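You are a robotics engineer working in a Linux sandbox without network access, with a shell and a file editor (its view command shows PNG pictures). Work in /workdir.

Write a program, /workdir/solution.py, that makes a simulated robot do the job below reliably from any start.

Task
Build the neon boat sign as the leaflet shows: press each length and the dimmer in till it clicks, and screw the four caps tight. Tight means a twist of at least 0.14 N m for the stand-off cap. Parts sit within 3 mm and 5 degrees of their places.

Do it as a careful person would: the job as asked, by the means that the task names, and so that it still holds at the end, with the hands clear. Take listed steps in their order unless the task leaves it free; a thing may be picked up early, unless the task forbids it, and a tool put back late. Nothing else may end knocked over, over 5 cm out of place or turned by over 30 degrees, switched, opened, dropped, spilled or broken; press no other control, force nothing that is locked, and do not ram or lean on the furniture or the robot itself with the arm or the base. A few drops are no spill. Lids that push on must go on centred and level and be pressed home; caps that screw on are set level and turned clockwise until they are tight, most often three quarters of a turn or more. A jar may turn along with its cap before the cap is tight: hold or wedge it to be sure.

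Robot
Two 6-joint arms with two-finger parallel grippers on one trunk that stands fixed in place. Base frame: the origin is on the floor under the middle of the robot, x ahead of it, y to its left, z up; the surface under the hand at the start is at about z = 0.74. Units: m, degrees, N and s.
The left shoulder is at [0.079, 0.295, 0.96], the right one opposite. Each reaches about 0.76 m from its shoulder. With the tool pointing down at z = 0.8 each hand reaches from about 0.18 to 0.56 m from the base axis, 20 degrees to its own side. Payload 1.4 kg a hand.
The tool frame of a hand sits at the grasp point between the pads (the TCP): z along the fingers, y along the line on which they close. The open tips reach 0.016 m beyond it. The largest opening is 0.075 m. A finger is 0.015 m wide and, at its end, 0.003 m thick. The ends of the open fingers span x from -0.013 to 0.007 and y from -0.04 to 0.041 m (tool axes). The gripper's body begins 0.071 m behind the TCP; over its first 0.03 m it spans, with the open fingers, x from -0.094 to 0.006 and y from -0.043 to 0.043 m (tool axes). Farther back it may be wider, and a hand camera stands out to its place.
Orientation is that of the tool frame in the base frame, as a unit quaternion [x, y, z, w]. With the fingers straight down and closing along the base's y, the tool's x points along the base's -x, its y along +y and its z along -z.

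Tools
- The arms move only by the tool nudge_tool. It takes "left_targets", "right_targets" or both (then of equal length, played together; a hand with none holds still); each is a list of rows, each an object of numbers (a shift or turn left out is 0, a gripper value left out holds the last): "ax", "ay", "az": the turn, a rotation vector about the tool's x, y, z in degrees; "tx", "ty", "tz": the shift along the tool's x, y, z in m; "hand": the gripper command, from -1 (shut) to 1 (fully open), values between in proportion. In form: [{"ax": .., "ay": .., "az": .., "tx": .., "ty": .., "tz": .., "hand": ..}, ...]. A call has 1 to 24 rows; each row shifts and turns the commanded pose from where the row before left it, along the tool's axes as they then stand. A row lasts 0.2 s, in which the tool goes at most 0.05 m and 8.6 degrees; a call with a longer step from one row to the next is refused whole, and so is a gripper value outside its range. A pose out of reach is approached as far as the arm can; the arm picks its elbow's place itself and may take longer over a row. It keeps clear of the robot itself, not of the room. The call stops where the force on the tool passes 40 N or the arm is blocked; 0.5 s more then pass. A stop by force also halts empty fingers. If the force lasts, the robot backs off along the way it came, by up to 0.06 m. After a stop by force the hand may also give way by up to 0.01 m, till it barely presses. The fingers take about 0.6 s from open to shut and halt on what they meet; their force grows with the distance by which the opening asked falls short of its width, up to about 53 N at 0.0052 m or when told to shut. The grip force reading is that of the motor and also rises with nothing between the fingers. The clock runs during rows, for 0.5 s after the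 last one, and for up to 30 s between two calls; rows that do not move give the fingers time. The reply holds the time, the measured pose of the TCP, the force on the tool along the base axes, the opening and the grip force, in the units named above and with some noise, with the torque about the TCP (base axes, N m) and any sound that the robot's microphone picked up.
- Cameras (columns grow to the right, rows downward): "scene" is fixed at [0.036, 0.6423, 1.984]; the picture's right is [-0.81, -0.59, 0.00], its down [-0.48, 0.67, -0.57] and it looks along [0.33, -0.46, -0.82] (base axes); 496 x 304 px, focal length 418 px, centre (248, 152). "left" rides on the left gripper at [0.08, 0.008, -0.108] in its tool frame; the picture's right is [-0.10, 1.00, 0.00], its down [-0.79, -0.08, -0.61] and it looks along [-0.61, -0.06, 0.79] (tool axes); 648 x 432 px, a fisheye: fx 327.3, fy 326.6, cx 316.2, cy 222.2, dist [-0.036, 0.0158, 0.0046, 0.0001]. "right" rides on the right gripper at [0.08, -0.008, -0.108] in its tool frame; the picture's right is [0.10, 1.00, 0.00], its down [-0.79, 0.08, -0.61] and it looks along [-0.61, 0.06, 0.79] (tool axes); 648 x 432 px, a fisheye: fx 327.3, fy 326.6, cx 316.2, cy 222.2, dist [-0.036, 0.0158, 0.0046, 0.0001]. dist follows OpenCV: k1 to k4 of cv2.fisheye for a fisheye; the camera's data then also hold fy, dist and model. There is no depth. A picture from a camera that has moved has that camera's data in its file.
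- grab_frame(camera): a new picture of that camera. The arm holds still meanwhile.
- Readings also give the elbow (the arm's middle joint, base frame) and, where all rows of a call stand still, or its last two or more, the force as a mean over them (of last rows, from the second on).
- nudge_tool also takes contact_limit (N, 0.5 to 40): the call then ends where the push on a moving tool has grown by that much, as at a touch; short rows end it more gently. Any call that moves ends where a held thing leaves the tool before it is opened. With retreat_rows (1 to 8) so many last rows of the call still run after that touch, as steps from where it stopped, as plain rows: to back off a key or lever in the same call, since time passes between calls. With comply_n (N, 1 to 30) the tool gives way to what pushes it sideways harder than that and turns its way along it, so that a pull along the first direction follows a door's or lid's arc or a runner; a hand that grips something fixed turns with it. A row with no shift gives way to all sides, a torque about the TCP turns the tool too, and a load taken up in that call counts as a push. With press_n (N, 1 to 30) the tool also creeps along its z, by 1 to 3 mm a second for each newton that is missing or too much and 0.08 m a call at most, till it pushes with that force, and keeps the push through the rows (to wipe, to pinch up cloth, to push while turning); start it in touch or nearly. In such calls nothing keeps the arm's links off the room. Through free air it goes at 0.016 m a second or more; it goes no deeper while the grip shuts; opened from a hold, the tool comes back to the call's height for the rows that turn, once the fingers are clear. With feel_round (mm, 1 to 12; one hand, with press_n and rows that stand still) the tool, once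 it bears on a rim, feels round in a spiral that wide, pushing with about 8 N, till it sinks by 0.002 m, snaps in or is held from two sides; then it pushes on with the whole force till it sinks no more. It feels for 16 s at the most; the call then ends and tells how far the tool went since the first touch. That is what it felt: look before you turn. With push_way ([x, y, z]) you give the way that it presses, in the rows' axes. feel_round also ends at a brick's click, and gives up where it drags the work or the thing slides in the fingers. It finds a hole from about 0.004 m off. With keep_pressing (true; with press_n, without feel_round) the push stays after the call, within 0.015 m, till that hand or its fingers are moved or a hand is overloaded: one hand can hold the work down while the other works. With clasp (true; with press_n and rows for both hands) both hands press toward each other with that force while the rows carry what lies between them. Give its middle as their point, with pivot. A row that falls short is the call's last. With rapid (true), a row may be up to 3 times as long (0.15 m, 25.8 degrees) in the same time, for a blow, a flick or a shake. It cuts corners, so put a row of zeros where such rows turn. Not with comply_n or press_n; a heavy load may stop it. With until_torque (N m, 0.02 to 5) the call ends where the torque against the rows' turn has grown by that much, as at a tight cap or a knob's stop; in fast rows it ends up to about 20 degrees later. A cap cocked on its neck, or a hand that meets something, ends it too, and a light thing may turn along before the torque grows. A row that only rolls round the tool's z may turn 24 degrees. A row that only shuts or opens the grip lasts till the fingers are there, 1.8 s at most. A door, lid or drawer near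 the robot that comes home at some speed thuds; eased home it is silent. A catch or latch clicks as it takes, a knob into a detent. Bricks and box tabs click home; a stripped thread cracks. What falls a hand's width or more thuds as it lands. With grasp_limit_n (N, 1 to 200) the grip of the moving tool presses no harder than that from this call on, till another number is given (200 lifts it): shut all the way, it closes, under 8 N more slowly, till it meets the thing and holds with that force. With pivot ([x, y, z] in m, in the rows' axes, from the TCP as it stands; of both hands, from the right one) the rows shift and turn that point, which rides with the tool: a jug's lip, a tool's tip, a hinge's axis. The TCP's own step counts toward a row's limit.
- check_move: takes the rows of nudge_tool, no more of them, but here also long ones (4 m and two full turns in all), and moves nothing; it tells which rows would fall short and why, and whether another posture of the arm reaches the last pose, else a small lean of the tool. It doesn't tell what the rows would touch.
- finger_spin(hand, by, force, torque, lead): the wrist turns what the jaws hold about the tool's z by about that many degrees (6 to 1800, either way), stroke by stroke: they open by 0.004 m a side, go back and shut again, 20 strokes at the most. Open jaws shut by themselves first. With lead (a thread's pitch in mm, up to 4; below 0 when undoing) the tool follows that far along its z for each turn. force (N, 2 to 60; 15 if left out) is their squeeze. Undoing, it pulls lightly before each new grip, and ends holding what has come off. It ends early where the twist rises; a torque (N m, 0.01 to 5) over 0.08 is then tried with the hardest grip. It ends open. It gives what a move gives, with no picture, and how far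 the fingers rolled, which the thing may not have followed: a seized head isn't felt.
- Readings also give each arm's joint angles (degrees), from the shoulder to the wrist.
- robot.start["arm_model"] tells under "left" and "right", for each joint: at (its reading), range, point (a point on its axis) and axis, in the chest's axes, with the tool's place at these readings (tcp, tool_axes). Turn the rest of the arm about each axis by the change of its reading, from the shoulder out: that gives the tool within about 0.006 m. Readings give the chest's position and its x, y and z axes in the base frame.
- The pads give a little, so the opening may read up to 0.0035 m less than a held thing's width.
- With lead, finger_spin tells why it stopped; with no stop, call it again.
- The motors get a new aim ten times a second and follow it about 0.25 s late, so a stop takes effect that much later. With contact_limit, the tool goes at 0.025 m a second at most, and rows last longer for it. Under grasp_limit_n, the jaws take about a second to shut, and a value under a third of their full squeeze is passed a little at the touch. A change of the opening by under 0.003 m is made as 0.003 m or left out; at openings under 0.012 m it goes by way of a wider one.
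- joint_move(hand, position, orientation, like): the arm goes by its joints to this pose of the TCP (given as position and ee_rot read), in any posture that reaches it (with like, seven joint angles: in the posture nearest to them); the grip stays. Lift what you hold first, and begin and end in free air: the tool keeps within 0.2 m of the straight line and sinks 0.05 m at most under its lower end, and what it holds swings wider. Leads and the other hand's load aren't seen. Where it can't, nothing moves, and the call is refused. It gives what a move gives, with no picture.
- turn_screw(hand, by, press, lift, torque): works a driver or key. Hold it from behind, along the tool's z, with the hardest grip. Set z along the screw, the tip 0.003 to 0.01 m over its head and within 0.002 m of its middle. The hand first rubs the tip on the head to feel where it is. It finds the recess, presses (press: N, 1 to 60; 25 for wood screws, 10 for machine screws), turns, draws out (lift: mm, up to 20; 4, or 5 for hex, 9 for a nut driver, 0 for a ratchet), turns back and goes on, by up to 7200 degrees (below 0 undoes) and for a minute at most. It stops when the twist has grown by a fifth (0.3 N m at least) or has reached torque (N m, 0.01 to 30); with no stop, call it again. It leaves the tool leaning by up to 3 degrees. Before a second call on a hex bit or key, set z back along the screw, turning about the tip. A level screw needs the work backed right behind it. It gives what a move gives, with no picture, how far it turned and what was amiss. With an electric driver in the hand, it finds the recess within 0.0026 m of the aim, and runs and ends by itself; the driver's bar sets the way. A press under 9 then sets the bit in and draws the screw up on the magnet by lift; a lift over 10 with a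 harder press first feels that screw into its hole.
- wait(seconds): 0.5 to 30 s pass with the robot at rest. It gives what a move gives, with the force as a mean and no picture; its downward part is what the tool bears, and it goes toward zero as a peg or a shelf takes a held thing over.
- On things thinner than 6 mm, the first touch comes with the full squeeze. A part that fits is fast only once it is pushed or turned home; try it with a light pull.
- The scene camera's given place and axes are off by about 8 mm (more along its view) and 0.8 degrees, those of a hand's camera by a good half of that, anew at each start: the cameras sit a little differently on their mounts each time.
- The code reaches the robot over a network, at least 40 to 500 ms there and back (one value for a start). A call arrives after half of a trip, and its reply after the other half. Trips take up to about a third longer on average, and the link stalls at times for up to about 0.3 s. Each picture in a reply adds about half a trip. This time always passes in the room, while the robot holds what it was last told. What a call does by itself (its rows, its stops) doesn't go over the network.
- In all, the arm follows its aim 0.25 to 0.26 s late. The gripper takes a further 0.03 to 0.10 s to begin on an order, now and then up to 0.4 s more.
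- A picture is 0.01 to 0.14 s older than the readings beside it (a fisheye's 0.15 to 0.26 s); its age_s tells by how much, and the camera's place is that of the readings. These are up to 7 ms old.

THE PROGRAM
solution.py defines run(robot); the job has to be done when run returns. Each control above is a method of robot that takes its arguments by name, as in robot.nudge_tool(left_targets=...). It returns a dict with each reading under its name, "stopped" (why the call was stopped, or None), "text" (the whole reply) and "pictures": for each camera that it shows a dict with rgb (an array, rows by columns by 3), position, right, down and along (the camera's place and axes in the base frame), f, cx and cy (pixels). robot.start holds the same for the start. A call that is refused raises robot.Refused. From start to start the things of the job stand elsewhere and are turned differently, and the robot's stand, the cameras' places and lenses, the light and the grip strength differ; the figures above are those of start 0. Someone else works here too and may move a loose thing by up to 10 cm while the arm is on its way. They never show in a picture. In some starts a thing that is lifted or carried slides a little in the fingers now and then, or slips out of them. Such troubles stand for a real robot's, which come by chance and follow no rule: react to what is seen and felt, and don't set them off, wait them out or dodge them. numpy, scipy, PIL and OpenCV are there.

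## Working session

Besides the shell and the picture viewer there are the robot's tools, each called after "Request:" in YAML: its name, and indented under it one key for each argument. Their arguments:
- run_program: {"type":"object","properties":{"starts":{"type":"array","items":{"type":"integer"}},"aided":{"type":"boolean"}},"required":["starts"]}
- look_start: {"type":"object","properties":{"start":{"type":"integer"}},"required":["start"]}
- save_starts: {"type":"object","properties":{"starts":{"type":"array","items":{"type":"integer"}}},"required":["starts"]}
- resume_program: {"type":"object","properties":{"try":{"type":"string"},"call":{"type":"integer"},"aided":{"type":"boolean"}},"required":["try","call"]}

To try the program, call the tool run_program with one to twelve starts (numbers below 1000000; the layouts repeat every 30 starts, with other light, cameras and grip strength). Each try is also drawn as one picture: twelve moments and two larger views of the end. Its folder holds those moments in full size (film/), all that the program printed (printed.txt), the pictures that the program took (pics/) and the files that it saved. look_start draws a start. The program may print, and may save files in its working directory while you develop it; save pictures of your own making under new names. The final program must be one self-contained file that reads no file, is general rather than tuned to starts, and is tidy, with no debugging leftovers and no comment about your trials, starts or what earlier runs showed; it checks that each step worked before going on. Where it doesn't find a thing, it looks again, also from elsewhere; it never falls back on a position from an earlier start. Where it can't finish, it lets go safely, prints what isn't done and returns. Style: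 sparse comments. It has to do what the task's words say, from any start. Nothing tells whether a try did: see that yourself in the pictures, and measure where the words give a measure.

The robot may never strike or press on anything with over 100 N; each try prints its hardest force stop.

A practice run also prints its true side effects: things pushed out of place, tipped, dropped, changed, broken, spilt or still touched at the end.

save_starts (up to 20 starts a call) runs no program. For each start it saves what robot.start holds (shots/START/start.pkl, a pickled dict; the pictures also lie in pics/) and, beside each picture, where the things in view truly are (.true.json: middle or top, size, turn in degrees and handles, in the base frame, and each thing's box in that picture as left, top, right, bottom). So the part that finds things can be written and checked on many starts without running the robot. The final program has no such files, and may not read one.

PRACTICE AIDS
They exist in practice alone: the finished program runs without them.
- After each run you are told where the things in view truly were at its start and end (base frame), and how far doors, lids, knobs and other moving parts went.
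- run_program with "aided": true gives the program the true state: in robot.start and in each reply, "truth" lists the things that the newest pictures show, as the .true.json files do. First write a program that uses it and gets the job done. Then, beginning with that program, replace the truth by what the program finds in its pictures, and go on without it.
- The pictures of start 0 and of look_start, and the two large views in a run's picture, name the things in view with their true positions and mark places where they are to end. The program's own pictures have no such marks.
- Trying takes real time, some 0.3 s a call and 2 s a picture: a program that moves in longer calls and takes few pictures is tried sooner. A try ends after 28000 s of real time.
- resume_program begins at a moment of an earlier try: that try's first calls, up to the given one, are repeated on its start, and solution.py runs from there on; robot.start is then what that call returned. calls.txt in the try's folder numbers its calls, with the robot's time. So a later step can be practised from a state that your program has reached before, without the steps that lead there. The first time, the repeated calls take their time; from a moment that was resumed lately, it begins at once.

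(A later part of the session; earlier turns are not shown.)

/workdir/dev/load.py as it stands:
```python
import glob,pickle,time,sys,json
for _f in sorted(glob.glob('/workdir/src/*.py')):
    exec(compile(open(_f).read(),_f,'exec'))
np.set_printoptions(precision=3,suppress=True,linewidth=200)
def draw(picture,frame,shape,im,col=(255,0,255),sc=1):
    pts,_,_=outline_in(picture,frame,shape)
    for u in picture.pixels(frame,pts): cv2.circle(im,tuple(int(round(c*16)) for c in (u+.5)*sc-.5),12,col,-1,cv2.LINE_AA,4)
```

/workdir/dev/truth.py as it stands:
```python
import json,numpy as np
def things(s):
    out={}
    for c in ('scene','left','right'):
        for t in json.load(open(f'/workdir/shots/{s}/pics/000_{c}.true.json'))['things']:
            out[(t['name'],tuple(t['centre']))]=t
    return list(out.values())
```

```bash
cd /workdir; cat src/80_work.py
```

```text
# ---------------------------------------------------------------- picking and placing

GRIP_FORCE = 45
IN_GRIP = (0.0012, 0.0008, 0.0012, 1.5, 1.5, 2.5)
SLID, CAP_SLID = (0.006, 0.004, 0.006, 10, 10, 5), (0.003, 0.003, 0.003, 3, 3, 1)


def way_out(tool):
    """Upward along the plane of the pads."""
    closing = tool[:3, 1]
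    return unit(UP - closing * closing[2])


def fingertips(arm):
    return apply(arm.tool, (0, 0, 0.014))


def least_share(thing):
    """How much of a loose part's outline has to show."""
    return 0.5 if thing.shape.name == 'cap' else 0.55 if is_raised(thing.pose) else 0.7


class Handler(Cell):
    """Moves loose parts about."""

    def widest_opening(self, arm, tool, least):
        relief = Relief(self.bench)
        room = relief.clearance(arm, tool, least)
        for extra in (0.012, 0.008, 0.004):
            if all(relief.clearance(arm, tool, least + e) >= min(room, 0.001) for e in np.arange(0.002, extra + 0.003, 0.002)):
                return least + extra
        return least

    def confirm(self, thing, picture, fit):
        """Brings a part's pose up to date; if the fit does not show it, the part has to be found anew."""
        log('  spot',picture.number,thing.shape.name,fit.count,'%.2f'%fit.share,'sd %.1f'%(1000*np.sqrt(np.trace(fit.covariance[:2,:2]))),untwist(inv(thing.pose)@fit.pose)*S6) #dbg
        raised = is_raised(thing.pose)
        if fit.share < least_share(thing) or np.sqrt(np.trace(fit.covariance[:2, :2])) > (0.01 if raised else 0.0065):
            self.misses.append(thing.pose[:3, 3])
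            self.bench.forget(thing)
            self.bench.note(picture)
            raise Trouble('the %s does not lie where it was seen' % thing.shape.name)
        thing.pose, thing.distance = settled(fit.pose), norm(fit.pose[:3, 3] - picture.camera[:3, 3])

    def find_foot(self, thing, contrary):
        """Looks at a length on its side from beside it, to tell its sharp-edged foot from its rounded top."""
        def rate_eyes(eyes):
            x, y, z = apply(inv(thing.pose), eyes).T
            return ((np.degrees(np.arctan2(abs(y), z)) - 43) / 6) ** 2 + (x / 0.12) ** 2

        middle = thing.pose[:3, 3]
        views = (self.view(self.nearest_arm(middle), middle, distance, room=0.02, rate_eyes=rate_eyes)
                 for distance in max(0.13 + thing.shape.radius, 0.18) + np.array([0, 0.04, 0.09]))
        picture = next(filter(None, views), None)
        if picture:
            facing = apply(inv(thing.pose), picture.camera[:3, 3])[1] > 0
            _, (_, toward), (_, away) = fit_resting(picture, thing.shape, thing.pose @ pose(turn(2, 0 if facing else 180)), WIDE)
            log('  FOOT',picture.number,'eye',apply(inv(thing.pose),picture.camera[:3,3])*1000,[round(float(f.misfit*f.visible),1) for f in (toward,away)],contrary) #dbg
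            fit = toward if shows_crease(picture, thing.shape, toward.pose) != contrary else away
            fit.share = max(toward.share, away.share)
            self.confirm(thing, picture, fit)
        thing.foot_known = True

    def overlook(self, arm, thing, tool):
        """Looks at a part from a little behind a pose of the hand; gives the picture and the part's pose as this arm sees it."""
        expected = thing.pose
        overlooks = np.r_[tool @ pose(None, np.outer((0.09, 0.07, 0.05), -UP)), [shifted(tool, HOVER * UP)]]
        self.travel(arm, [overlooks[np.isfinite(strain(arm, overlooks, 0)).argmax()]], WIDE_OPEN)
        picture = arm.look()
        ways = fit_resting(picture, thing.shape, expected, WIDE)
        log('  ways',[round(float(f.misfit*f.visible),1) for _,f in ways]) #dbg
        shape, fit = likeliest(ways)
        self.confirm(thing, picture, fit)
        if shape is not thing.shape:
            thing.shape, thing.foot_known = shape, False
            raise Trouble('the %s rests on another side than expected' % shape.name)
        lies = pose(expected[:3, :3], fit.pose[:3, 3]) if shape.name == 'cap' else ways[shape is not shape.upright][1].pose
        thing.pose = settled(lies)
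        return picture, lies

    def approach(self, move):
        """Brings the hand to just over a part, by two pictures; gives the part's pose as this arm sees it."""
        arm, thing, shape, planned = move.arm, move.thing, move.thing.shape, move.thing.pose
        first, lies = self.overlook(arm, thing, planned @ move.hold)
        if norm(apply(planned, shape.line) - apply(thing.pose, shape.line)).max() > 0.012:
            raise Trouble('the %s has moved' % shape.name)
        tool = lies @ move.hold
        opening = move.opening and self.widest_opening(arm, thing.pose @ move.hold, move.opening)
        way = way_out(tool)
        arm.glide(arm.joints(np.array([shifted(tool, 0.04 * way), arm.near(tool, 0.02 * way)])), opening)
        if is_raised(lies):
            fit = fit_shape([first, arm.look()], shape, lies, (0.006, 0.006, 0.006, 5, 5, 3), (12, 8, 5, 3))
        else:
            fit = fit_shape([arm.look()], shape, lies, (0.003, 0.003, 0.0015, 0.3, 0.3, 2), (8, 5, 3))
        log('  close',fit.count,'%.2f'%fit.share,untwist(inv(lies)@fit.pose)*S6,'open',opening,'z %.1f'%(1000*(fit.pose[2,3]-TABLE_Z))) #dbg
        if fit.share < 0.75 * least_share(thing):
            raise Trouble('the %s has moved' % shape.name)
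        return fit.pose

    def roll_over(self, move):
        """Draws the shut fingertips across a length on its side, which tips it onto its foot."""
        arm, thing = move.arm, move.thing
        lies = self.approach(move)
        touch = lies @ move.hold
        arm.settle(arm.raised(touch, 0.006), arm.aiming_weights([fingertips(arm)]), 2)
        arm.sink_to(touch, 0.008)
        log('  touch miss',apply(inv(lies),arm.tool[:3,3])*1000-move.hold[:3,3]*1000,'F',arm.force) #dbg
        ending = shifted(touch, lies[:3, :3] @ DRAG)
        arm.glide(arm.joints(blend(shifted(touch, -0.008 * UP), shifted(ending, -0.005 * UP), 6)))
        log('  drag miss',apply(inv(lies),arm.tool[:3,3])*1000-move.hold[:3,3]*1000,'F',arm.force) #dbg
        self.bench.remove(thing)
        thing = Thing(thing.shape.upright, thing.pose @ pose(None, (0, 0.012, 0)))
        self.bench.things.append(thing)
        arm.glide(arm.joints(np.array([shifted(ending, lies[:3, 1] * 0.004 + 0.02 * UP), shifted(ending, HOVER * UP)])))
        self.overlook(arm, thing, shifted(touch, lies[:3, 1] * 0.006))
        log('  ROLLED') #dbg

    def take(self, move):
        arm, thing = move.arm, move.thing
        tool = self.approach(move) @ move.hold
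        arm.ease(tool)
        arm.settle(tool, tries=3)
        log('  grip miss',arm.miss(tool)*S6) #dbg
        if norm(arm.miss(tool)[:3]) > (0.009 if is_raised(thing.pose) else 0.006):
            raise Trouble('the fingers do not get round the %s' % thing.shape.name)
        along_pads = untwist(inv(tool) @ arm.tool) * (1, 0, 1, 0, 1, 0)
        self.grasp = self.first_grasp = move.squared @ twist(along_pads)
        arm.grip(0, grasp_limit_n=GRIP_FORCE)
        if not self.fills_grip(arm, thing.shape):
            raise Trouble('the fingers have missed the %s' % thing.shape.name)
        self.bench.remove(thing)
        self.held = thing
        arm.glide(arm.joints(np.array([shifted(arm.tool, HOVER * UP)])))
        self.check_hold(arm, arm.look())

    def fills_grip(self, arm, shape):
        return max(shape.width - 0.011, 0.003) < arm.width < shape.width + 0.004

    def check_hold(self, arm, picture):
        """Finds how the part sits in the fingers; gives its pose and its shape as squashed by them."""
        def attempt(scale, spreads, reaches):
            shape = held.squashed(self.grasp, scale)
            return fit_shape([picture], shape, arm.tool @ inv(self.first_grasp), spreads, reaches,
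                             apply(self.grasp, (0, 0, 0.012)), arm.tool @ inv(self.grasp)), shape

        def doubt(attempted):
            return 4 * attempted[0].misfit * attempted[0].visible + attempted[0].surprise

        held = self.held.shape
        if not self.fills_grip(arm, held):
            raise Trouble('the %s has slipped out' % held.name)
        squash = (arm.width + 0.0008) / held.width
        scales = (1,) if held.name == 'cap' else (1, 0.96, 0.92) if squash > 0.85 else squash + np.array([0, -0.04, 0.04])
        wide = CAP_SLID if held.name == 'cap' else SLID
        SHOTS[-1].update(held=held.name,grasp=self.grasp,first=self.first_grasp,side=held is not held.upright) #dbg
        best = min((attempt(s, IN_GRIP, r) for s in scales for r in ((4, 3, 3), (10, 6, 4, 3, 3))), key=doubt)
        slid = min((attempt(s, wide, (18, 14, 10, 6, 4, 3, 3)) for s in scales), key=doubt)
        log('  hold',picture.number,'w %.1f'%(arm.width*1000),best[0].count,'%.2f %.2f'%(best[0].share,slid[0].share),'doubt %.0f %.0f'%(doubt(best),doubt(slid)),untwist(self.first_grasp@inv(arm.tool)@best[0].pose)*S6) #dbg
        better = slid[0].share > max(best[0].share + 0.08, 0.65 * (held.name == 'cap')) or best[0].surprise > 40
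        if better and doubt(slid) < doubt(best) - 40:
            log('  SLID',untwist(self.first_grasp@inv(arm.tool)@slid[0].pose)*S6) #dbg
            best, self.first_grasp = slid, inv(slid[0].pose) @ arm.tool
        self.grasp = inv(best[0].pose) @ arm.tool
        return best[0].pose, best[1]

    def back_out(self, arm):
        tool, way = arm.tool, way_out(arm.tool)
        arm.ease(shifted(tool, 0.008 * way))
        arm.glide(arm.joints(np.array([shifted(tool, 0.016 * way), shifted(tool, 0.016 * way + 0.026 * UP)])))

    def let_go(self, arm, opening):
        self.held = None
        arm.grip(opening)
        self.back_out(arm)

    def put(self, arm, spot):
        thing = self.held
        tool = spot @ set_down(thing.shape, self.grasp)
        self.travel(arm, [shifted(tool, HOVER * UP), arm.near(tool, 0.016 * UP)])
        self.check_hold(arm, arm.look())
        tool = spot @ set_down(thing.shape, self.grasp)
        arm.ease(shifted(tool, -0.006 * UP))
        log('  put miss',arm.miss(tool)*S6,'F',arm.force) #dbg
        if arm.miss(tool)[2] < -0.008:
            raise Trouble('something is in the way of the %s' % thing.shape.name)
        lies = arm.tool @ inv(self.grasp)
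        thing.pose, thing.distance = flat_pose(*lies[:2, 3], TABLE_Z, yaw_of(lies)), 0.6
        self.bench.things.append(thing)
        self.let_go(arm, thing.shape.width + 0.012)

    def set_aside(self, arm):
        """Puts what the hand holds on a free spot of the table."""
        shape = self.held.shape
        spots, crowded = self.bench.free_spots(shape)
        tools = spots @ set_down(shape, self.grasp)
        cost = crowded + strain(arm, tools) + 3 * norm(tools[:, :3, 3] - arm.tool[:3, 3]) + self.random.random(len(tools)) / 2
        best = np.argsort(cost)[:min(np.isfinite(cost).sum(), 300)]
        best = best[Relief(self.bench).clearance(arm, shifted(tools[best], 0.004 * UP), shape.width + 0.012) > 0]
        if not len(best):
            raise Trouble('there is no room for the %s' % shape.name)
        self.put(arm, spots[best[0]])


# ---------------------------------------------------------------- fitting parts to the board

PRESSES = (13, 19, 26, 34)
ENTRY = 0.007  # how far over its seat a part meets the clips' lead-ins
ON_TOP, IN_CLIPS = 0.008, 0.004  # and how far over it the part rests on the clips, and between them
NUDGES = (0, -0.0017, 0.0017, -0.0032, 0.0032)


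def key_points(place):
    """Where a part has to go in: at its ends and its clips."""
    return np.r_[place.shape.line[[0, -1]], np.c_[place.clips, np.zeros(len(place.clips))]]


def line_of_sight(arm, board):
    """The way from the camera to the fingertips, in the board's axes, for each metre over the ground."""
    ray = (fingertips(arm) - apply(arm.tool, arm.mount[:3, 3])) @ board[:3, :3]
    return ray / norm(ray[:2])


class Fitter(Handler):
    def sight(self, arm, board):
        """Finds the held part and the board in one picture; gives the board's pose as this arm sees it."""
        picture = arm.look()
        held = [self.check_hold(arm, picture)] if self.held else []
        SHOTS[-1].update(board=board,states=[p.state for p in self.bench.places]) #dbg
        fit = fit_board(picture, self.bench.places, board, (0.004, 0.004, 0.003, 1, 1, 1), (8, 5, 3, 3), held)
        log('  board',picture.number,fit.count,'%.2f'%fit.share,untwist(inv(board)@fit.pose)*S6,'sd',np.sqrt(np.diag(fit.covariance))[:3]*1000) #dbg
        if fit.share < 0.5:
            self.board_in_doubt = True
            raise Trouble('the board is not where it was')
        return fit.pose

    def come_over(self, arm, tool, height, opening=None):
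        """Goes to this far over a pose on the board, and notes if the board has shifted."""
        board = self.bench.board
        self.travel(arm, [shifted(board @ tool, HOVER * UP), arm.raised(shifted(board @ tool, ENTRY * UP), height - ENTRY)], opening)
        seen = self.sight(arm, board)
        if norm((seen @ tool - board @ tool)[:2, 3]) > 0.003:
            log('  BOARD SHIFTED') #dbg
            self.calibration.move_board(seen)
        return seen

    def hover(self, arm, seat):
        """The pose from which the shoulder lowers the held part into the lead-ins, just clear of the clips."""
        entry = shifted(seat @ self.grasp, ENTRY * UP)
        lowest = apply(arm.raised(entry, 0.01) @ inv(self.grasp), self.held.shape.points)[:, 2].min()
        return arm.raised(entry, 0.01 + seat[2, 3] - SEAT_HEIGHT + CLIP_HEIGHT + 0.005 - lowest)

    def line_up(self, arm, place, board, seat):
        weights = arm.aiming_weights(apply(arm.tool @ inv(self.grasp), key_points(place)))
        arm.settle(self.hover(arm, board @ seat), weights, 2.5, 2)
        board = self.sight(arm, board)
        arm.settle(self.hover(arm, board @ seat), weights, 1.5, 5)
        log('  hover miss',arm.miss(self.hover(arm, board@seat))*S6,'worst %.1f'%abs(weights@arm.miss(self.hover(arm, board@seat))).max()) #dbg
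        return board

    def gauge(self, arm, place, board, seat):
        """Looks how far the held part's ends and clip points are from their places; gives the board's pose too."""
        points = key_points(place)
        if arm.clicked:
            return board, 0 * points
        board = self.sight(arm, board)
        off = apply(inv(board) @ arm.tool @ inv(self.grasp), points) - apply(seat, points)
        log('  off',off.T.ravel()*1000,'F',arm.force,true_of(self.robot,place.shape.name)) #dbg
        return board, off

    def press(self, arm):
        """Presses harder and harder till the click, then eases off."""
        rest = arm.aim
        try:
            for force in PRESSES:
                if not arm.push(fingertips(arm), force) or arm.clicked:
                    break
        except Trouble:
            pass
        arm.jump(rest)

    def bring(self, arm, place):
        """Carries the held part over its place; gives the board's pose, and the part's pose on the board."""
        cost, seat, short = (a[0] for a in rate_seats(self.bench, Relief(self.bench), arm, place, self.grasp[None]))
        if not np.isfinite(cost):
            raise Trouble('the %s cannot be seated from this grip' % place.shape.name)
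        seat, arm.sound = inv(self.bench.board) @ seat, ''
        return self.come_over(arm, seat @ self.grasp, 0.023), seat, short

    def leave(self, arm, place, board):
        place.state, place.part, place.turned = 'seated' if arm.clicked else 'loose', self.held, 0
        self.let_go(arm, self.widest_opening(arm, self.bench.board @ inv(board) @ arm.tool, place.shape.width + 0.006))
        log('  end',self.robot.time) #dbg

    def seat(self, arm, places):
        """Lowers the held part into the first place that it fits, and presses it in."""
        place, nudges = places[0], [0, *NUDGES]
        board, seat, short = self.bring(arm, place)
        for attempt, nudge in enumerate(nudges):
            ray = line_of_sight(arm, board)
            aimed = shifted(seat, nudge * ray * (1, 1, 0))
            board = self.line_up(arm, place, board, aimed)
            if place.shape.name == 'wave' and arm.width < 0.009 and len(places) > 1:  # it fills the grip only over its own place
                log('  WRONG TWIN') #dbg
                self.held.misfits.append(place)
                return self.seat(arm, places[1:])
            arm.sink_to(board @ seat @ self.grasp, -0.003)
            board, off = self.gauge(arm, place, board, seat)
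            if not arm.clicked and off[:, 2].mean() < max(0.007, short + 0.0025):
                self.press(arm)
                log('  PRESSED',place.shape.name,arm.clicked,'short %.1f'%(short*1000)) #dbg
                board, off = self.gauge(arm, place, board, seat)
            if off[:, 2].max() < 0.006:
                return self.leave(arm, place, board)
            if attempt == 0:  # heights and distances along the line of sight err together
                nudges[1] = np.clip((off[:, 2].mean() - ON_TOP) / ray[2], -0.003, 0.003)
            arm.sink_to(self.hover(arm, board @ aimed), 0)
        raise Trouble('the %s does not go into its place' % place.shape.name)

    def press_from_above(self, place):
        """Presses a part that lies loose between its clips with the fingertips; if it will not click, it is to be taken out."""
        for opening, frame in ways_to_press(place):
            holds, cost = pokes(opening)
            tools, relief = self.bench.board @ place.seat @ frame @ holds, Relief(self.bench)
            costs = {arm: cost + rate(relief, arm, shifted(tools, MM * UP), opening) for arm in self.arms.values()}
            move = cheapest(Move('press', c.min(), arm, None, place.seat @ frame @ holds[c.argmin()])
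                            for arm, c in ((a, c + weakness(a, tools, np.isfinite(c))) for a, c in costs.items()))
            if not move:
                continue
            arm, touch = move.arm, shifted(move.hold, IN_CLIPS * UP)
            log('TOP',place.shape.name,arm.hand,opening,frame[:2,3]*1000,'cost %.1f'%move.cost,'tilt %.0f'%angle_between(touch[:3,2],-UP),'t',self.robot.time,'call',self.robot.count) #dbg
            board, arm.sound = self.come_over(arm, touch, 0.016, opening), ''
            arm.settle(arm.raised(board @ touch, 0.007), arm.aiming_weights([fingertips(arm)]), 2)
            arm.sink_to(board @ touch, 0.005)
            log('  touch',(apply(inv(board),arm.tool[:3,3])-move.hold[:3,3])*1000,'F',arm.force) #dbg
            if not arm.clicked:
                self.press(arm)
            if arm.clicked:
                place.state = 'seated'
            log('  PRESSED',place.shape.name,arm.clicked) #dbg
            arm.glide(arm.joints(np.array([arm.raised(arm.tool, 0.015), shifted(arm.tool, HOVER * UP)])))
            if arm.clicked:
                return
        place.state, lies = 'empty', shifted(self.bench.board @ place.seat, IN_CLIPS * UP)
        self.bench.things.append(Thing(place.shape, lies, misfits=[*place.part.misfits, place]))
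        raise Trouble('the %s does not click' % place.shape.name)
```

```bash
cd /workdir; cat src/85_caps.py src/90_job.py; cat dev/x12.py dev/x10.py; cat dev/harness.py
```

```text
# ---------------------------------------------------------------- screwing the caps tight

CAP_OPENING = 0.034
CAP_LIFT = 0.02  # takes the fingers over the cap and its neighbours
CAP_GRIP = 34  # so light that the fingers slip before a thread suffers
TIGHT = 0.17  # N m
STROKE_STEP = 7.5
LEAST_TURN, MOST_TURN = 500, 1700  # degrees that a cap takes from its stud's tip to tight
CAP_NUDGES = np.array([(-0.5, 0), (-0.5, 0), (-1.7, 0), (0.7, 0), (-0.5, 1), (-0.5, -1), (-2.9, 0), (1.9, 0),
                       (-1.7, -1.2), (0.7, 1.2), (-1.7, 1.2), (0.7, -1.2)]) * MM  # along and across the line of sight
ABOUT_CAP = np.diag(1 / np.r_[0.003, 0.003, 0.0025, np.radians([2, 2, 6])])


def longest_stroke(relief, arm, seat, hold):
    """A cap's poses along the longest clockwise turn that the hand can give it from this grip."""
    caps = seat @ pose(turn(2, -np.arange(0, 720, STROKE_STEP)))
    free = rate(relief, arm, caps @ hold, CAP_OPENING) < 3
    run = max(np.split(np.arange(len(free)), np.flatnonzero(~free)), key=len)[1:]
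    return caps[run[max(len(run) - 20, 0) // 2:][:20]]


class CapFitter(Fitter):
    def set_on_stud(self, arm, place):
        """Lowers the held cap at one spot after another, till it drops over its stud."""
        board, seat, _ = self.bring(arm, place)
        for along, across in CAP_NUDGES:
            ray = line_of_sight(arm, board)
            aimed = shifted(seat, along * ray * (1, 1, 0) + across * np.cross(UP, ray))
            board = self.line_up(arm, place, board, aimed)
            arm.sink_to(board @ seat @ self.grasp, 0.001)
            board, (off, *_) = self.gauge(arm, place, board, seat)
            log('  along %.1f across %.1f z %.1f slope %.2f'%(off[:2]@ray[:2]*1000,off@np.cross(UP,ray)*1000,off[2]*1000,ray[2])) #dbg
            if off[2] < STUD.height - 0.0027 and norm(off[:2]) < 0.006:
                return self.leave(arm, place, board)
            farther = np.clip((STUD.height - off[2]) / ray[2], -0.004, 0.004)  # it rests on the stud's tip, which tells its distance
            self.grasp = self.first_grasp = inv(shifted(arm.tool @ inv(self.grasp), farther * board[:3, :3] @ ray)) @ arm.tool
            arm.sink_to(self.hover(arm, board @ aimed), 0)
        raise Trouble('the cap does not go onto its stud')

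    def choose_stroke(self, place):
        """An arm, and its poses on the board for a long stroke; a different one at each try."""
        relief, board, options = Relief(self.bench), self.bench.board, []
        for arm, (pitch, hold) in itertools.product(self.arms.values(), zip(PITCHES, grasps_for(place.shape).tools[::2])):
            tools = longest_stroke(relief, arm, board @ place.seat, hold) @ hold
            if len(tools) > 3:
                options.append((40 / (len(tools) - 1) + (pitch / 45) ** 2 + strain(arm, tools).mean() / 2, arm, inv(board) @ tools))
        if not options:
            raise Trouble('a cap is out of reach')
        _, arm, tools = sorted(options, key=lambda option: option[0])[place.tries % min(len(options), 3)]
        place.tries += 1
        return arm, tools

    def grip_cap(self, arm, place, tool):
        """Comes down around a cap that sits on its stud, and grips it."""
        arm.settle(arm.raised(tool, CAP_LIFT), ABOUT_CAP, 0.7, 3)
        arm.sink_to(tool, 0)
        miss=arm.miss(tool) #dbg
        arm.settle(tool, ABOUT_CAP, 1, 2)
        log('  cap miss',miss[:3]*1000,arm.miss(tool)[:3]*1000) #dbg
        if norm(arm.miss(tool)[:3]) > 0.007:
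            raise Trouble('the fingers do not get round the cap')
        arm.grip(0, grasp_limit_n=CAP_GRIP)
        if arm.width < 0.01:
            place.state, self.last_seen = 'empty', tool[:3, 3]
        if abs(arm.width - place.shape.width) > 0.003:
            raise Trouble('the fingers have missed the cap')

    def stroke(self, arm, axis, degrees):
        """Turns the gripped cap clockwise; gives how far it went, and whether the twist stopped it."""
        start, resisted = arm.tool, False
        spins = pose(turn(2, -np.arange(0, degrees + 1, STROKE_STEP)[1:]), -0.003 * UP)
        path = arm.joints(axis @ spins @ inv(axis) @ start)
        try:
            arm.glide(path[np.cumprod(~np.isnan(path[:, 0]), dtype=bool)], until_torque=TIGHT)
        except Trouble as stop:
            resisted = 'torque' in str(stop)
            if not resisted:
                raise
        return -yaw_of(arm.tool @ inv(start)), resisted

    def screw_tight(self, place):
        """Turns a cap stroke by stroke, till it resists the twist twice in a row."""
        arm, tools = self.choose_stroke(place)
        opening = min(self.widest_opening(arm, self.bench.board @ tool, CAP_OPENING) for tool in tools[::2])
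        log('CAP',arm.hand,place.seat[:2,3],'stroke',(len(tools)-1)*STROKE_STEP,'tilt %.0f'%angle_between(tools[0,:3,2],-UP),'open',opening,'t',self.robot.time,'call',self.robot.count) #dbg
        board, resisted_before = self.come_over(arm, tools[0], CAP_LIFT, opening), False
        while True:
            hh=cap_height(self,board,place) #dbg
            self.grip_cap(arm, place, board @ tools[0])
            turned, resisted = self.stroke(arm, board @ place.seat, (len(tools) - 1) * STROKE_STEP)
            log('  stroke',round(turned),resisted,'sum %.0f'%place.turned,hh,'w %.1f'%(arm.width*1000),'M',arm.reply[arm.hand+'_moment'],'board',board[:2,3]*1000,'%.1f'%yaw_of(board),'t',self.robot.time) #dbg
            place.turned += turned
            arm.grip(opening)
            if (resisted and resisted_before and turned < 35) or place.turned > MOST_TURN:
                break
            done, resisted_before = tools[:max(round(turned / STROKE_STEP), 1)], resisted
            back = np.r_[[shifted(arm.tool, CAP_LIFT * part * UP) for part in (0.5, 1)], shifted(board @ done[:0:-2], CAP_LIFT * UP)]
            back = arm.joints(np.r_[back, [arm.raised(board @ tools[0], CAP_LIFT)]])
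            arm.glide(back[~np.isnan(back[:, 0])])
            board = self.sight(arm, board)
        probe(self,arm,board,place,tools,opening) #dbg
        self.back_out(arm)
        self.calibration.move_board(board)
        if not resisted or place.turned < LEAST_TURN * (place.tries < 3):
            place.turned = min(place.turned, LEAST_TURN)
            raise Trouble('the cap does not screw tight')
        place.state = 'seated'
# ---------------------------------------------------------------- the job

TRIES = 7  # setbacks allowed for each part
MOST_TIME = 5500  # s
MISHAPS = (Trouble, ValueError)


class Lost(Trouble):
    """No more of a kind of part can be found or reached."""


class Job(CapFitter):
    def __init__(self, robot):
        super().__init__(robot)
        self.last_seen, self.move, self.failed = TABLE[:3, 3], None, []

    def choices(self, places):
        """Pairs of a loose part and a place for it: parts on the board first, then the most promising, then the closest."""
        def rank(pair):
            thing, place = pair
            misses = sum(norm(at - thing.pose[:3, 3]) < 0.02 for at in self.misses)
            return (misses - is_raised(thing.pose) * 1.6 + thing.misfits.count(place) - len(thing.misfits) / 2
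                    + norm(thing.pose[:3, 3] - (self.bench.board @ place.seat)[:3, 3]) / 4)

        pairs = [(thing, place) for thing in self.bench.things for place in places if thing.shape.upright is place.shape]
        return [pair for pair in sorted(pairs, key=rank) if rank(pair) < 2.9]

    def plan(self, places):
        for thing, place in self.choices(places):
            self.last_seen = thing.pose[:3, 3]
            if thing.shape is not place.shape and not thing.foot_known:
                self.find_foot(thing, sum(move.kind == 'roll' for move in self.failed) in (2, 4))
            move = Planner(self.bench, list(self.arms.values()), thing, place, self.failed).best()
            if move:
                return move, place
        return None

    def search(self, places):
        """Looks for a part that can be taken: from all sides where one was last seen, then all over the table."""
        last, fallen = self.last_seen[:2], self.last_seen[2] > BOARD_Z
        spots = sorted(grid((0.28, 0.46, 0.64), np.arange(-0.63, 0.64, 0.18)), key=lambda spot: norm(spot - last))
        looks = [(last, h) for h in (0, 60, -60)] + [(spot, h) for h in (0, 50) for spot in spots]
        for spot, heading in looks:
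            picture = self.view(self.nearest_arm(spot), (*spot, TABLE_Z + 0.01), 0.25, (heading, -10, 0))
            if picture:
                self.bench.note(picture, places[0].shape if fallen or heading == 50 else None)
                log('  search',picture.number,spot,[(t.shape.name,t.pose[:3,3]) for t in self.bench.things if t.shape.upright is places[0].shape],true_of(self.robot,places[0].shape.name)) #dbg
                planned = self.plan(places)
                if planned:
                    return planned
        raise Lost('no %s can be found within reach' % places[0].shape.name)

    def advance(self, places):
        """One move toward filling one of these like places."""
        for place in places:
            if place.state == 'loose':
                return self.screw_tight(place) if place.shape.name == 'cap' else self.press_from_above(place)
        move, place = self.plan(places) or self.search(places)
        self.move = move
        log('MOVE',place.shape.name,move.arm.hand,'cost %.1f'%move.cost,move.kind,None if move.spot is None else move.spot[:2,3],'from',move.thing.pose[:3,3],'to',place.seat[:2,3],'hold',move.hold[:3,3]*1000,'tilt %.0f'%angle_between(move.hold[:3,2],-UP),'t',self.robot.time,'call',self.robot.count) #dbg
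        if move.kind == 'roll':
            return self.roll_over(move)
        self.take(move)
        if move.kind == 'carry':
            self.put(move.arm, move.spot)
        elif place.shape.name == 'cap':
            self.set_on_stud(move.arm, place)
        else:
            self.seat(move.arm, [place] + [p for p in places if p is not place and p not in move.thing.misfits])

    def clear_hand(self, arm):
        if self.held and not self.fills_grip(arm, self.held.shape):
            self.last_seen, self.held = (arm.tool @ inv(self.grasp))[:3, 3], None
        if Relief(self.bench).clearance(arm, arm.tool, arm.width) < 0.02:
            self.back_out(arm) if self.held else self.let_go(arm, arm.width + 0.008)
        if self.board_in_doubt:
            self.find_board_again(arm)
        if self.held:
            self.set_aside(arm)

    def recover(self):
        """Gets the hand empty and clear after a setback."""
        for _ in range(3):
            with contextlib.suppress(*MISHAPS):
                return self.clear_hand(self.busy)
        with contextlib.suppress(*MISHAPS):
            self.let_go(self.busy, self.busy.width + 0.012)

    def fill(self, places):
        """Works at a step of the leaflet till its places are filled, or it has failed too often."""
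        self.failed, self.misses, setbacks = [], [], 0
        while setbacks < TRIES * len(places) and (unfilled := [place for place in places if place.state != 'seated']):
            if max(arm.reply['time_s'] for arm in self.arms.values()) > MOST_TIME:
                raise Trouble('the time is up')
            self.move = None
            try:
                self.advance(unfilled)
                setbacks += 0.25
            except Lost as lost:
                log('LOST',lost) #dbg
                return
            except MISHAPS as trouble:
                log('TROUBLE',trouble,'' if isinstance(trouble,Trouble) else traceback.format_exc()) #dbg
                setbacks += 1
                self.failed += [self.move] if self.move else []
                self.recover()

    def inspect(self):
        """Looks over the board; a place that is seen to be bare has to be filled again."""
        places, counts = self.bench.places, 0
        for arm, x in itertools.product(self.arms.values(), (-0.05, 0.05)):
            picture = self.view(arm, self.bench.board[:3, 3] + (x, 0.06 * SIDE[arm.hand], 0), 0.27)
            fit = picture and fit_board(picture, places, self.bench.board, (0.004,) * 3 + (1,) * 3, (8, 5, 3, 3))
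            if fit and fit.share > 0.5:
                counts = counts + np.array([coverage(picture, p.shape, fit.pose @ p.seat) for p in places])
        log('INSPECT',np.transpose(counts)) #dbg
        for place, (shown, coloured) in zip(places, counts + np.zeros((len(places), 2))):
            if place.state == 'seated' and shown > 15 and coloured < 0.15 * shown:
                place.state = 'empty'

    def build(self):
        self.survey()
        for _ in range(2):
            for _, step in itertools.groupby(self.bench.places, lambda place: place.shape):
                self.fill(list(step))
            self.inspect()
            if all(place.state == 'seated' for place in self.bench.places):
                return


def run(robot):
    job = Job(robot)
    try:
        job.build()
    except MISHAPS as trouble:
        print('Stopped:', trouble)
        job.recover()
    for arm in job.arms.values():
        with contextlib.suppress(*MISHAPS):
            job.park(arm)
    undone = [place.shape.name for place in job.bench.places if place.state != 'seated']
    print('Not done: ' + ', '.join(undone) if undone else 'The sign is built.')
_adv=Job.advance
class Enough(Exception): pass
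def advance(job,places):
    if job.robot.time>2600 or open('log.txt').read().count('TROUBLE')>30: raise Enough
    if places[0].shape is not getattr(job,'ck_shape',None) or len(places)!=job.ck_n: checkpoint(job,'c%d'%job.robot.count)
    job.ck_shape,job.ck_n=places[0].shape,len(places)
    _adv(job,places)
Job.advance=advance
_survey=Job.survey
def survey(job):
    _survey(job);log('THINGS',[(t.shape.name,t.pose[:2,3].round(3).tolist()) for t in job.bench.things],'board',job.bench.board[:2,3],'%.0f'%yaw_of(job.bench.board))
Job.survey=survey
_run=run
@guarded
def run(robot):
    log('key',round(robot.start['left_position'][0],4));spy=Spy(robot);_run(spy);log('END',spy.time,spy.count)
class Enough(Exception): pass
_adv=Job.advance
def advance(job,places):
    if job.robot.time>job.limit or open('log.txt').read().count('TROUBLE')>8: raise Enough
    if job.only_roll and all(t.shape is t.shape.upright for t in job.bench.things if t.shape.upright is places[0].shape): raise Lost('rolled')
    checkpoint(job,'c%d'%job.robot.count)
    _adv(job,places)
Job.advance=advance
def probe(job,arm,board,place,tools,opening):
    job.probes+=1
    for force,steps in ((24,9),(200,9))[:job.probes]:
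        arm.settle(board@tools[0],ABOUT_CAP,1,3);arm.grip(0,grasp_limit_n=force);start=arm.tool;axis=board@place.seat;arm.sound=''
        log('  PROBE',force,arm.reply[arm.hand+'_grip_force'],arm.width)
        q0=arm.q;way=np.sign(arm.joints(axis@pose(turn(2,-10))@inv(axis)@start)-q0)
        for k in range(1,steps+1):
            try: arm.send([arm.joints(axis@pose(turn(2,-1.5*k))@inv(axis)@start)+arm.lead(q0,way)]*2)
            except Trouble as t: log('   stop',t);break
            log('   cmd %.1f got %.1f'%(1.5*k,-yaw_of(arm.tool@inv(start))),'M',arm.reply[arm.hand+'_moment'],'F',arm.force,'crack' in arm.sound)
        arm.grip(opening);b=job.sight(arm,board);log('  after probe',cap_height(job,b,place),'board yaw %.2f'%(yaw_of(b)-yaw_of(board)));board=b
@guarded
def run(robot):
    key=round(robot.start['left_position'][0],4);log('key',key)
    robot=Spy(robot);job=Job(robot);job.survey();checkpoint(job,'survey');job.limit=640;job.probes=0
    log([(t.shape.name,t.pose[:2,3].round(3).tolist()) for t in job.bench.things])
    G=groups(job)
    studs=sorted(G[-1],key=lambda p:(job.bench.board@p.seat)[0,3]+.1*(job.bench.board@p.seat)[1,3])
    try:
        job.only_roll=True
        for i in (10,9,4,2,3,7):
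            if job.robot.time<190: job.fill(G[i])
        job.only_roll=False
        job.fill(studs[3:]);job.fill(studs[1:2]);job.fill(studs[2:3])
    except Enough: pass
import pickle,os,time,traceback,re
np.set_printoptions(precision=2,suppress=True,linewidth=200)
LOG=open('log.txt','w');SHOTS=[];LAST=[];CALLS=[]
S6=np.array([1000,1000,1000,57.3,57.3,57.3])
def log(*a): print(*a,file=LOG,flush=True)
class Spy:
    def __init__(s,robot,count=0): s._r=robot;s.start=robot.start;s.Refused=robot.Refused;s.count=count;s.truth=robot.start.get('truth');s.time=robot.start.get('time_s',0)
    def __getattr__(s,name):
        f=getattr(s._r,name)
        def call(**k):
            try: r=f(**k)
            except s.Refused as e: log('  REFUSED',name,str(e)[:300]);raise
            s.count+=1;s.time=r.get('time_s',s.time)
            if r.get('pictures'): s.truth=r.get('truth')
            CALLS.append((s.count,name,k,{a:b for a,b in r.items() if a not in('pictures','truth')}))
            extra=[l for l in r['text'].splitlines() if not re.match(r'(time_s|left_|right_|chest|right joints|left joints|stops so far)',l)]
            if extra and name!='grab_frame': log('  #%d %s: %s'%(s.count,name,' | '.join(extra)[:400]))
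            return r
        return call
_look=Arm.look
def look(arm):
    p=_look(arm);p.number=len(SHOTS);LAST[:]=[p]
    SHOTS.append(dict(call=arm.robot.count,hand=arm.hand,q=p.q,tool=p.tool,mount=p.mount,gain=arm.gain,width=arm.width,truth=arm.robot.truth,force=arm.force));return p
Arm.look=look
class _P(pickle.Pickler):
    def persistent_id(s,o):
        if isinstance(o,Spy): return 'robot'
        if isinstance(o,type) and globals().get(o.__name__) is o and o.__module__==Arm.__module__: return 'class '+o.__name__
def checkpoint(w,tag,*more):
    with open('ck_%s.pkl'%tag,'wb') as f: _P(f).dump((w.robot.count,w,more))
    log('checkpoint',tag,'call',w.robot.count,'t',w.robot.time)
def restore(robot,path):
    spy=Spy(robot) if robot else None
    class U(pickle.Unpickler):
        def persistent_load(s,i): return spy if i=='robot' else globals()[i[6:]]
    count,w,more=U(open(path,'rb')).load()
    if spy: spy.count=count
    return (w,*more)
def true_of(robot,name):
    t=robot.truth;t=t['things'] if isinstance(t,dict) else t or []
    return [(x['centre'],x['yaw'],x.get('tilt')) for x in t if name in x['name']]
def guarded(f):
    def run(robot):
        pickle.dump({k:v for k,v in robot.start.items() if k!='pictures'},open('start.pkl','wb'))
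        try: f(robot)
        except Exception: s=traceback.format_exc();log(s);print(s[-600:])
        finally: pickle.dump((SHOTS,CALLS),open('calls.pkl','wb'))
    return run
def cap_height(job,board,place):
    p=LAST[0];g=board@place.seat;f=fit_shape([p],place.shape,g,(.0002,.0002,.004,1,1,1),(8,5,3,3))
    return 'pic %d h %.1f (%.2f)'%(p.number,1000*(inv(g)@f.pose)[2,3],f.share)
def probe(*a): pass
def groups(job):
    out={}
    for p in job.bench.places: out.setdefault(p.shape,[]).append(p)
    return list(out.values())
```

```bash
cd /workdir; cat tmp/bs.py; cat dev/an.py; cat dev/plantest.py; cat dev/brief.sh; ls runs | tail -30
```

```text
exec(open('/workdir/dev/an.py').read())
rng=np.random.default_rng(0);good=[];bad=[]
for d in sys.argv[1:]:
    shots,_=load_run(d)
    for n,s in enumerate(shots):
        if 'board' not in s or (n%3 and (d,n) not in (('020_start1',113),('020_start1',145),('020_start10',196),('020_start28',282))): continue
        p=pic(s);places=make_places()
        for pl,st in zip(places,s['states']): pl.state=st
        held=[]
        if 'held' in s:
            sh={x.shape.name:x.shape for x in places}[s['held']];held=[(s['tool']@inv(s['grasp']),sh)]
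        f=fit_board(p,places,s['board'],(0.004,0.004,0.003,1,1,1),(8,5,3,3),held);good.append((f.share,d,n,f.count))
        r=rng.uniform(.006,.04);a=rng.uniform(0,6.3)
        g=fit_board(p,places,shifted(f.pose,(r*np.cos(a),r*np.sin(a),0)),(0.004,0.004,0.003,1,1,1),(8,5,3,3),held)
        err=norm(apply(inv(g.pose),p.tool[:3,3])-apply(inv(f.pose),p.tool[:3,3]))
        if err>.002: bad.append((round(g.share,2),round(r*1000),round(err*1000),round(f.share,2)))
print(len(good),np.percentile([g[0] for g in good],(0,2,10,50,90)),[(round(g[0],2),*g[1:]) for g in sorted(good)[:6]])
print(len(bad),sorted(bad)[::-1][:24])
exec(open('/workdir/dev/load.py').read())
import os
_src=open('/workdir/dev/harness.py').read().replace("open('log.txt','w')","sys.stdout");exec(_src)
def load_run(d):
    shots,calls=pickle.load(open(f'/workdir/runs/{d}/calls.pkl','rb'))
    files=sorted(glob.glob(f'/workdir/runs/{d}/pics/*.png'),key=lambda f:int(os.path.basename(f).split('_')[0]))
    files=[f for f in files if not os.path.basename(f).startswith('000')][-len(shots):]
    for s,f in zip(shots,files): s['file']=f
    return shots,calls
def pic(s):
    j=json.load(open(s['file'][:-3]+'json'));j['rgb']=cv2.imread(s['file'])[...,::-1].copy()
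    p=Picture(j,s['gain'],s['mount'],s['width']);p.q,p.hand=s['q'],s['hand'];p.place(s['tool']);p.raw=j['rgb'][...,::-1].copy();return p
def sheet(ims,cols,out='/workdir/tmp/m.png'):
    ims=list(ims);ims+=[ims[0]*0]*(-len(ims)%cols)
    cv2.imwrite(out,np.vstack([np.hstack(ims[i:i+cols]) for i in range(0,len(ims),cols)]))
def crop(p,solids=(),box=(190,450,32,312),sc=1.3,text=''):
    im=cv2.resize(p.raw,None,fx=sc,fy=sc,interpolation=cv2.INTER_CUBIC)
    for i,(f,s) in enumerate(solids): draw(p,f,s,im,[(255,0,255),(0,255,255),(0,0,255)][i%3],sc)
    x0,x1,y0,y1=(int(v*sc) for v in box);im=im[y0:y1,x0:x1][::-1,::-1].copy()
    cv2.putText(im,text,(4,14),0,.5,(0,255,255),1);return im
exec(open('/workdir/dev/load.py').read());exec(open('/workdir/dev/truth.py').read())
class R: pass
def setup(s,seed=0):
    r=R();r.start=pickle.load(open(f'/workdir/shots/{s}/start.pkl','rb'))
    arms={h:Arm(r,h) for h in SIDE};cal=Calibration(arms);th=things(s);b=[t for t in th if 'board' in t['name']][0]
    cal.board=flat_pose(*b['centre'][:2],BOARD_Z,b['yaw']);bench=Bench(cal);rng=np.random.default_rng(s+seed)
    sh={p.shape.name:p.shape for p in bench.places}
    for t in th:
        n=t['name'].replace('neon ','')
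        if n not in sh: continue
        k=sh[n];yaw=t['yaw']+(90 if n in('mast','dimmer') else 0)
        if t['tilt']>45: k=k.on_side;pass
        mid=(k.points.max(0)+k.points.min(0))/2*[1,1,0]
        bench.things.append(Thing(k,flat_pose(*t['centre'][:2],TABLE_Z,yaw)@pose(None,-mid),.3))
    c=bench.cells;near=min(apply(t.pose,t.shape.points)[:,0].min() for t in bench.things)-.015
    near=min(near,apply(cal.board,grid((-.18,.18),(-.135,.135),(0,)))[:,0].min()-.02)
    leaf=(c[...,0]>b['centre'][0]+.24)&(abs(c[...,1]-b['centre'][1]-.03)<.17)&~bench.near_things(.03)
    bench.bare=(c[...,0]>near)&(abs(c[...,1]-b['centre'][1])<.62)&~leaf;bench.open=~leaf;bench.pale=leaf
    while sum(t.shape.name=='cap' for t in bench.things)<4:
        p=np.array([rng.uniform(near+.03,.72),rng.uniform(-.65,-.1),TABLE_Z])
        if norm(p[:2]-[.06,-.3])<.69 and bench.off_board(p)>.03 and min(norm(apply(t.pose,t.shape.line)-p).min() for t in bench.things)>.04 and not(p[0]>b['centre'][0]+.2 and abs(p[1]-b['centre'][1]-.03)<.2):
            bench.things.append(Thing(sh['cap'],pose(None,p),.3))
    return bench,list(arms.values())
if __name__=='__main__':
  for s in map(int,sys.argv[1:]):
    bench,arms=setup(s);out=[];t0=time.time();n=0
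    for place in bench.places:
        th=[t for t in bench.things if t.shape.upright is place.shape]
        th=min(th,key=lambda t:norm(t.pose[:3,3]-(bench.board@place.seat)[:3,3]));o=''
        for k in range(6):
            pl=Planner(bench,arms,th,place);m=pl.best();n+=1
            if m is None: o+='NONE' if any(np.isfinite(c).any() for c in pl.seat_costs.values()) else 'NOSEAT';break
            h=m.arm.hand[0]
            if m.kind=='seat' and place.shape.name=='cap':
                o+='%s%.0f:%d'%(h,m.cost,7.5*len(longest_stroke(pl.relief,m.arm,bench.board@place.seat,m.hold))-7.5);break
            if m.kind=='seat':
                c,seat,short=rate_seats(bench,pl.relief,m.arm,place,m.hold[None]);lean=angle_between(seat[0,:3,2],UP)
                o+='%s%.0f'%(h,m.cost)+('s'*int(short[0]>0))+('/%.0f'%lean if lean>1 else '');break
            o+=h+('R' if m.kind=='roll' else 'M')+('%.0f'%m.cost if m.cost>9 else '')+'>';th.pose=th.pose@pose(None,(0,.012,0)) if m.kind=='roll' else m.spot
            if m.kind=='roll': th.shape=th.shape.upright
        else: o+='LOOP'
        bench.things.remove(th);place.state='seated';out.append(place.shape.name[:4]+':'+o)
    print(s,n,'%.0fs'%(time.time()-t0),' '.join(out),flush=True)
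for f in "$@"; do echo -n "$f: "; grep -E "MOVE|TROUBLE|PRESSED|  off |Error|TWIN|SLID|push|LOST|^CAP|  stroke|^TOP|BOARD SH|search|END" $f/log.txt | sed 's/long gleam/lgleam/;s/short gleam/sgleam/;s/deck line/deck/;s/TROUBLE the [a-z]* /!/;s/TROUBLE /!/;s/does not lie where it was seen/notthere/;s/rests on another side than expected/otherside/' | awk '/^MOVE/{t=$(NF-2);printf "; %s@%d %s%s%s",$2,t,substr($3,1,1),$5,($6=="seat"?"":($6=="roll"?"R":"M"));next}/  off /{printf ".";next}/ push /{f=$2;next}/TWIN/{printf "T";next}/SLID/{printf "~";next}/^TOP/{printf " TOP";next}/  search/{printf "?";next}/BOARD SH/{printf " BSH";next}/^CAP/{printf "; SCREW@%d %s",$(NF-2),substr($2,1,1);next}/  stroke/{printf " %s%s",$2,($3=="True"?"*":"");next}/PRESSED/{printf ($3=="True"?" OK%s":" NO%s"),f;next}{printf " [%s]",substr($0,1,60)}'; echo; done
012_start0
013_start0
013_start2
014_start0
014_start2
015_start0
015_start2
015_start3
015_start4
016_start0
016_start2
016_start3
016_start4
016_start6
017_start0
017_start2
017_start3
017_start4
017_start6
018_start0
018_start3
018_start4
018_start6
018_start9
019_start0
020_start1
020_start10
020_start12
020_start20
020_start28
```

```bash
cd /workdir; export OMP_NUM_THREADS=1; (time python3 tmp/bs.py 020_start1 020_start10) 2>&1 | tail -8 & (python3 tmp/bs.py 020_start28 020_start12 020_start20) 2>&1 | tail -4; wait
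```

```text
65 [0.63 0.67 0.69 0.81 0.91] [(0.63, '020_start28', 282, 228), (0.67, '020_start12', 342, 194), (0.67, '020_start12', 339, 206), (0.68, '020_start12', 327, 178), (0.68, '020_start12', 348, 204), (0.68, '020_start12', 354, 208)]
51 [(0.56, 22, 21, 0.84), (0.46, 15, 4, 0.68), (0.42, 11, 9, 0.71), (0.39, 28, 20, 0.89), (0.33, 20, 20, 0.83), (0.32, 26, 22, 0.63), (0.29, 35, 37, 0.84), (0.27, 18, 21, 0.68), (0.25, 13, 11, 0.92), (0.24, 39, 36, 0.69), (0.24, 19, 19, 0.71), (0.23, 32, 28, 0.67), (0.23, 27, 22, 0.81), (0.23, 21, 26, 0.75), (0.22, 38, 38, 0.67), (0.22, 32, 28, 0.93), (0.22, 30, 27, 0.76), (0.21, 34, 33, 0.79), (0.19, 35, 37, 0.71), (0.18, 39, 41, 0.79), (0.18, 24, 30, 0.69), (0.17, 34, 42, 0.87), (0.17, 24, 28, 0.88), (0.16, 33, 36, 0.69)]
78 [0.55 0.57 0.65 0.81 0.91] [(0.55, '020_start1', 113, 120), (0.56, '020_start1', 138, 139), (0.57, '020_start1', 145, 122), (0.59, '020_start1', 123, 139), (0.63, '020_start1', 156, 151), (0.63, '020_start1', 51, 157)]
62 [(0.64, 13, 6, 0.87), (0.55, 14, 3, 0.74), (0.41, 20, 13, 0.76), (0.4, 18, 16, 0.85), (0.35, 36, 37, 0.67), (0.31, 22, 22, 0.87), (0.31, 21, 18, 0.83), (0.3, 20, 24, 0.89), (0.3, 11, 14, 0.87), (0.29, 39, 34, 0.93), (0.29, 17, 15, 0.72), (0.28, 11, 11, 0.91), (0.26, 36, 33, 0.81), (0.24, 28, 29, 0.89), (0.24, 23, 25, 0.74), (0.23, 32, 33, 0.85), (0.23, 16, 11, 0.57), (0.22, 20, 30, 0.79), (0.21, 27, 33, 0.88), (0.19, 38, 36, 0.63), (0.19, 24, 30, 0.84), (0.18, 19, 19, 0.85), (0.18, 15, 8, 0.85), (0.17, 27, 29, 0.71)]

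real	0m24.226s
user	0m22.446s
sys	0m0.231s
```

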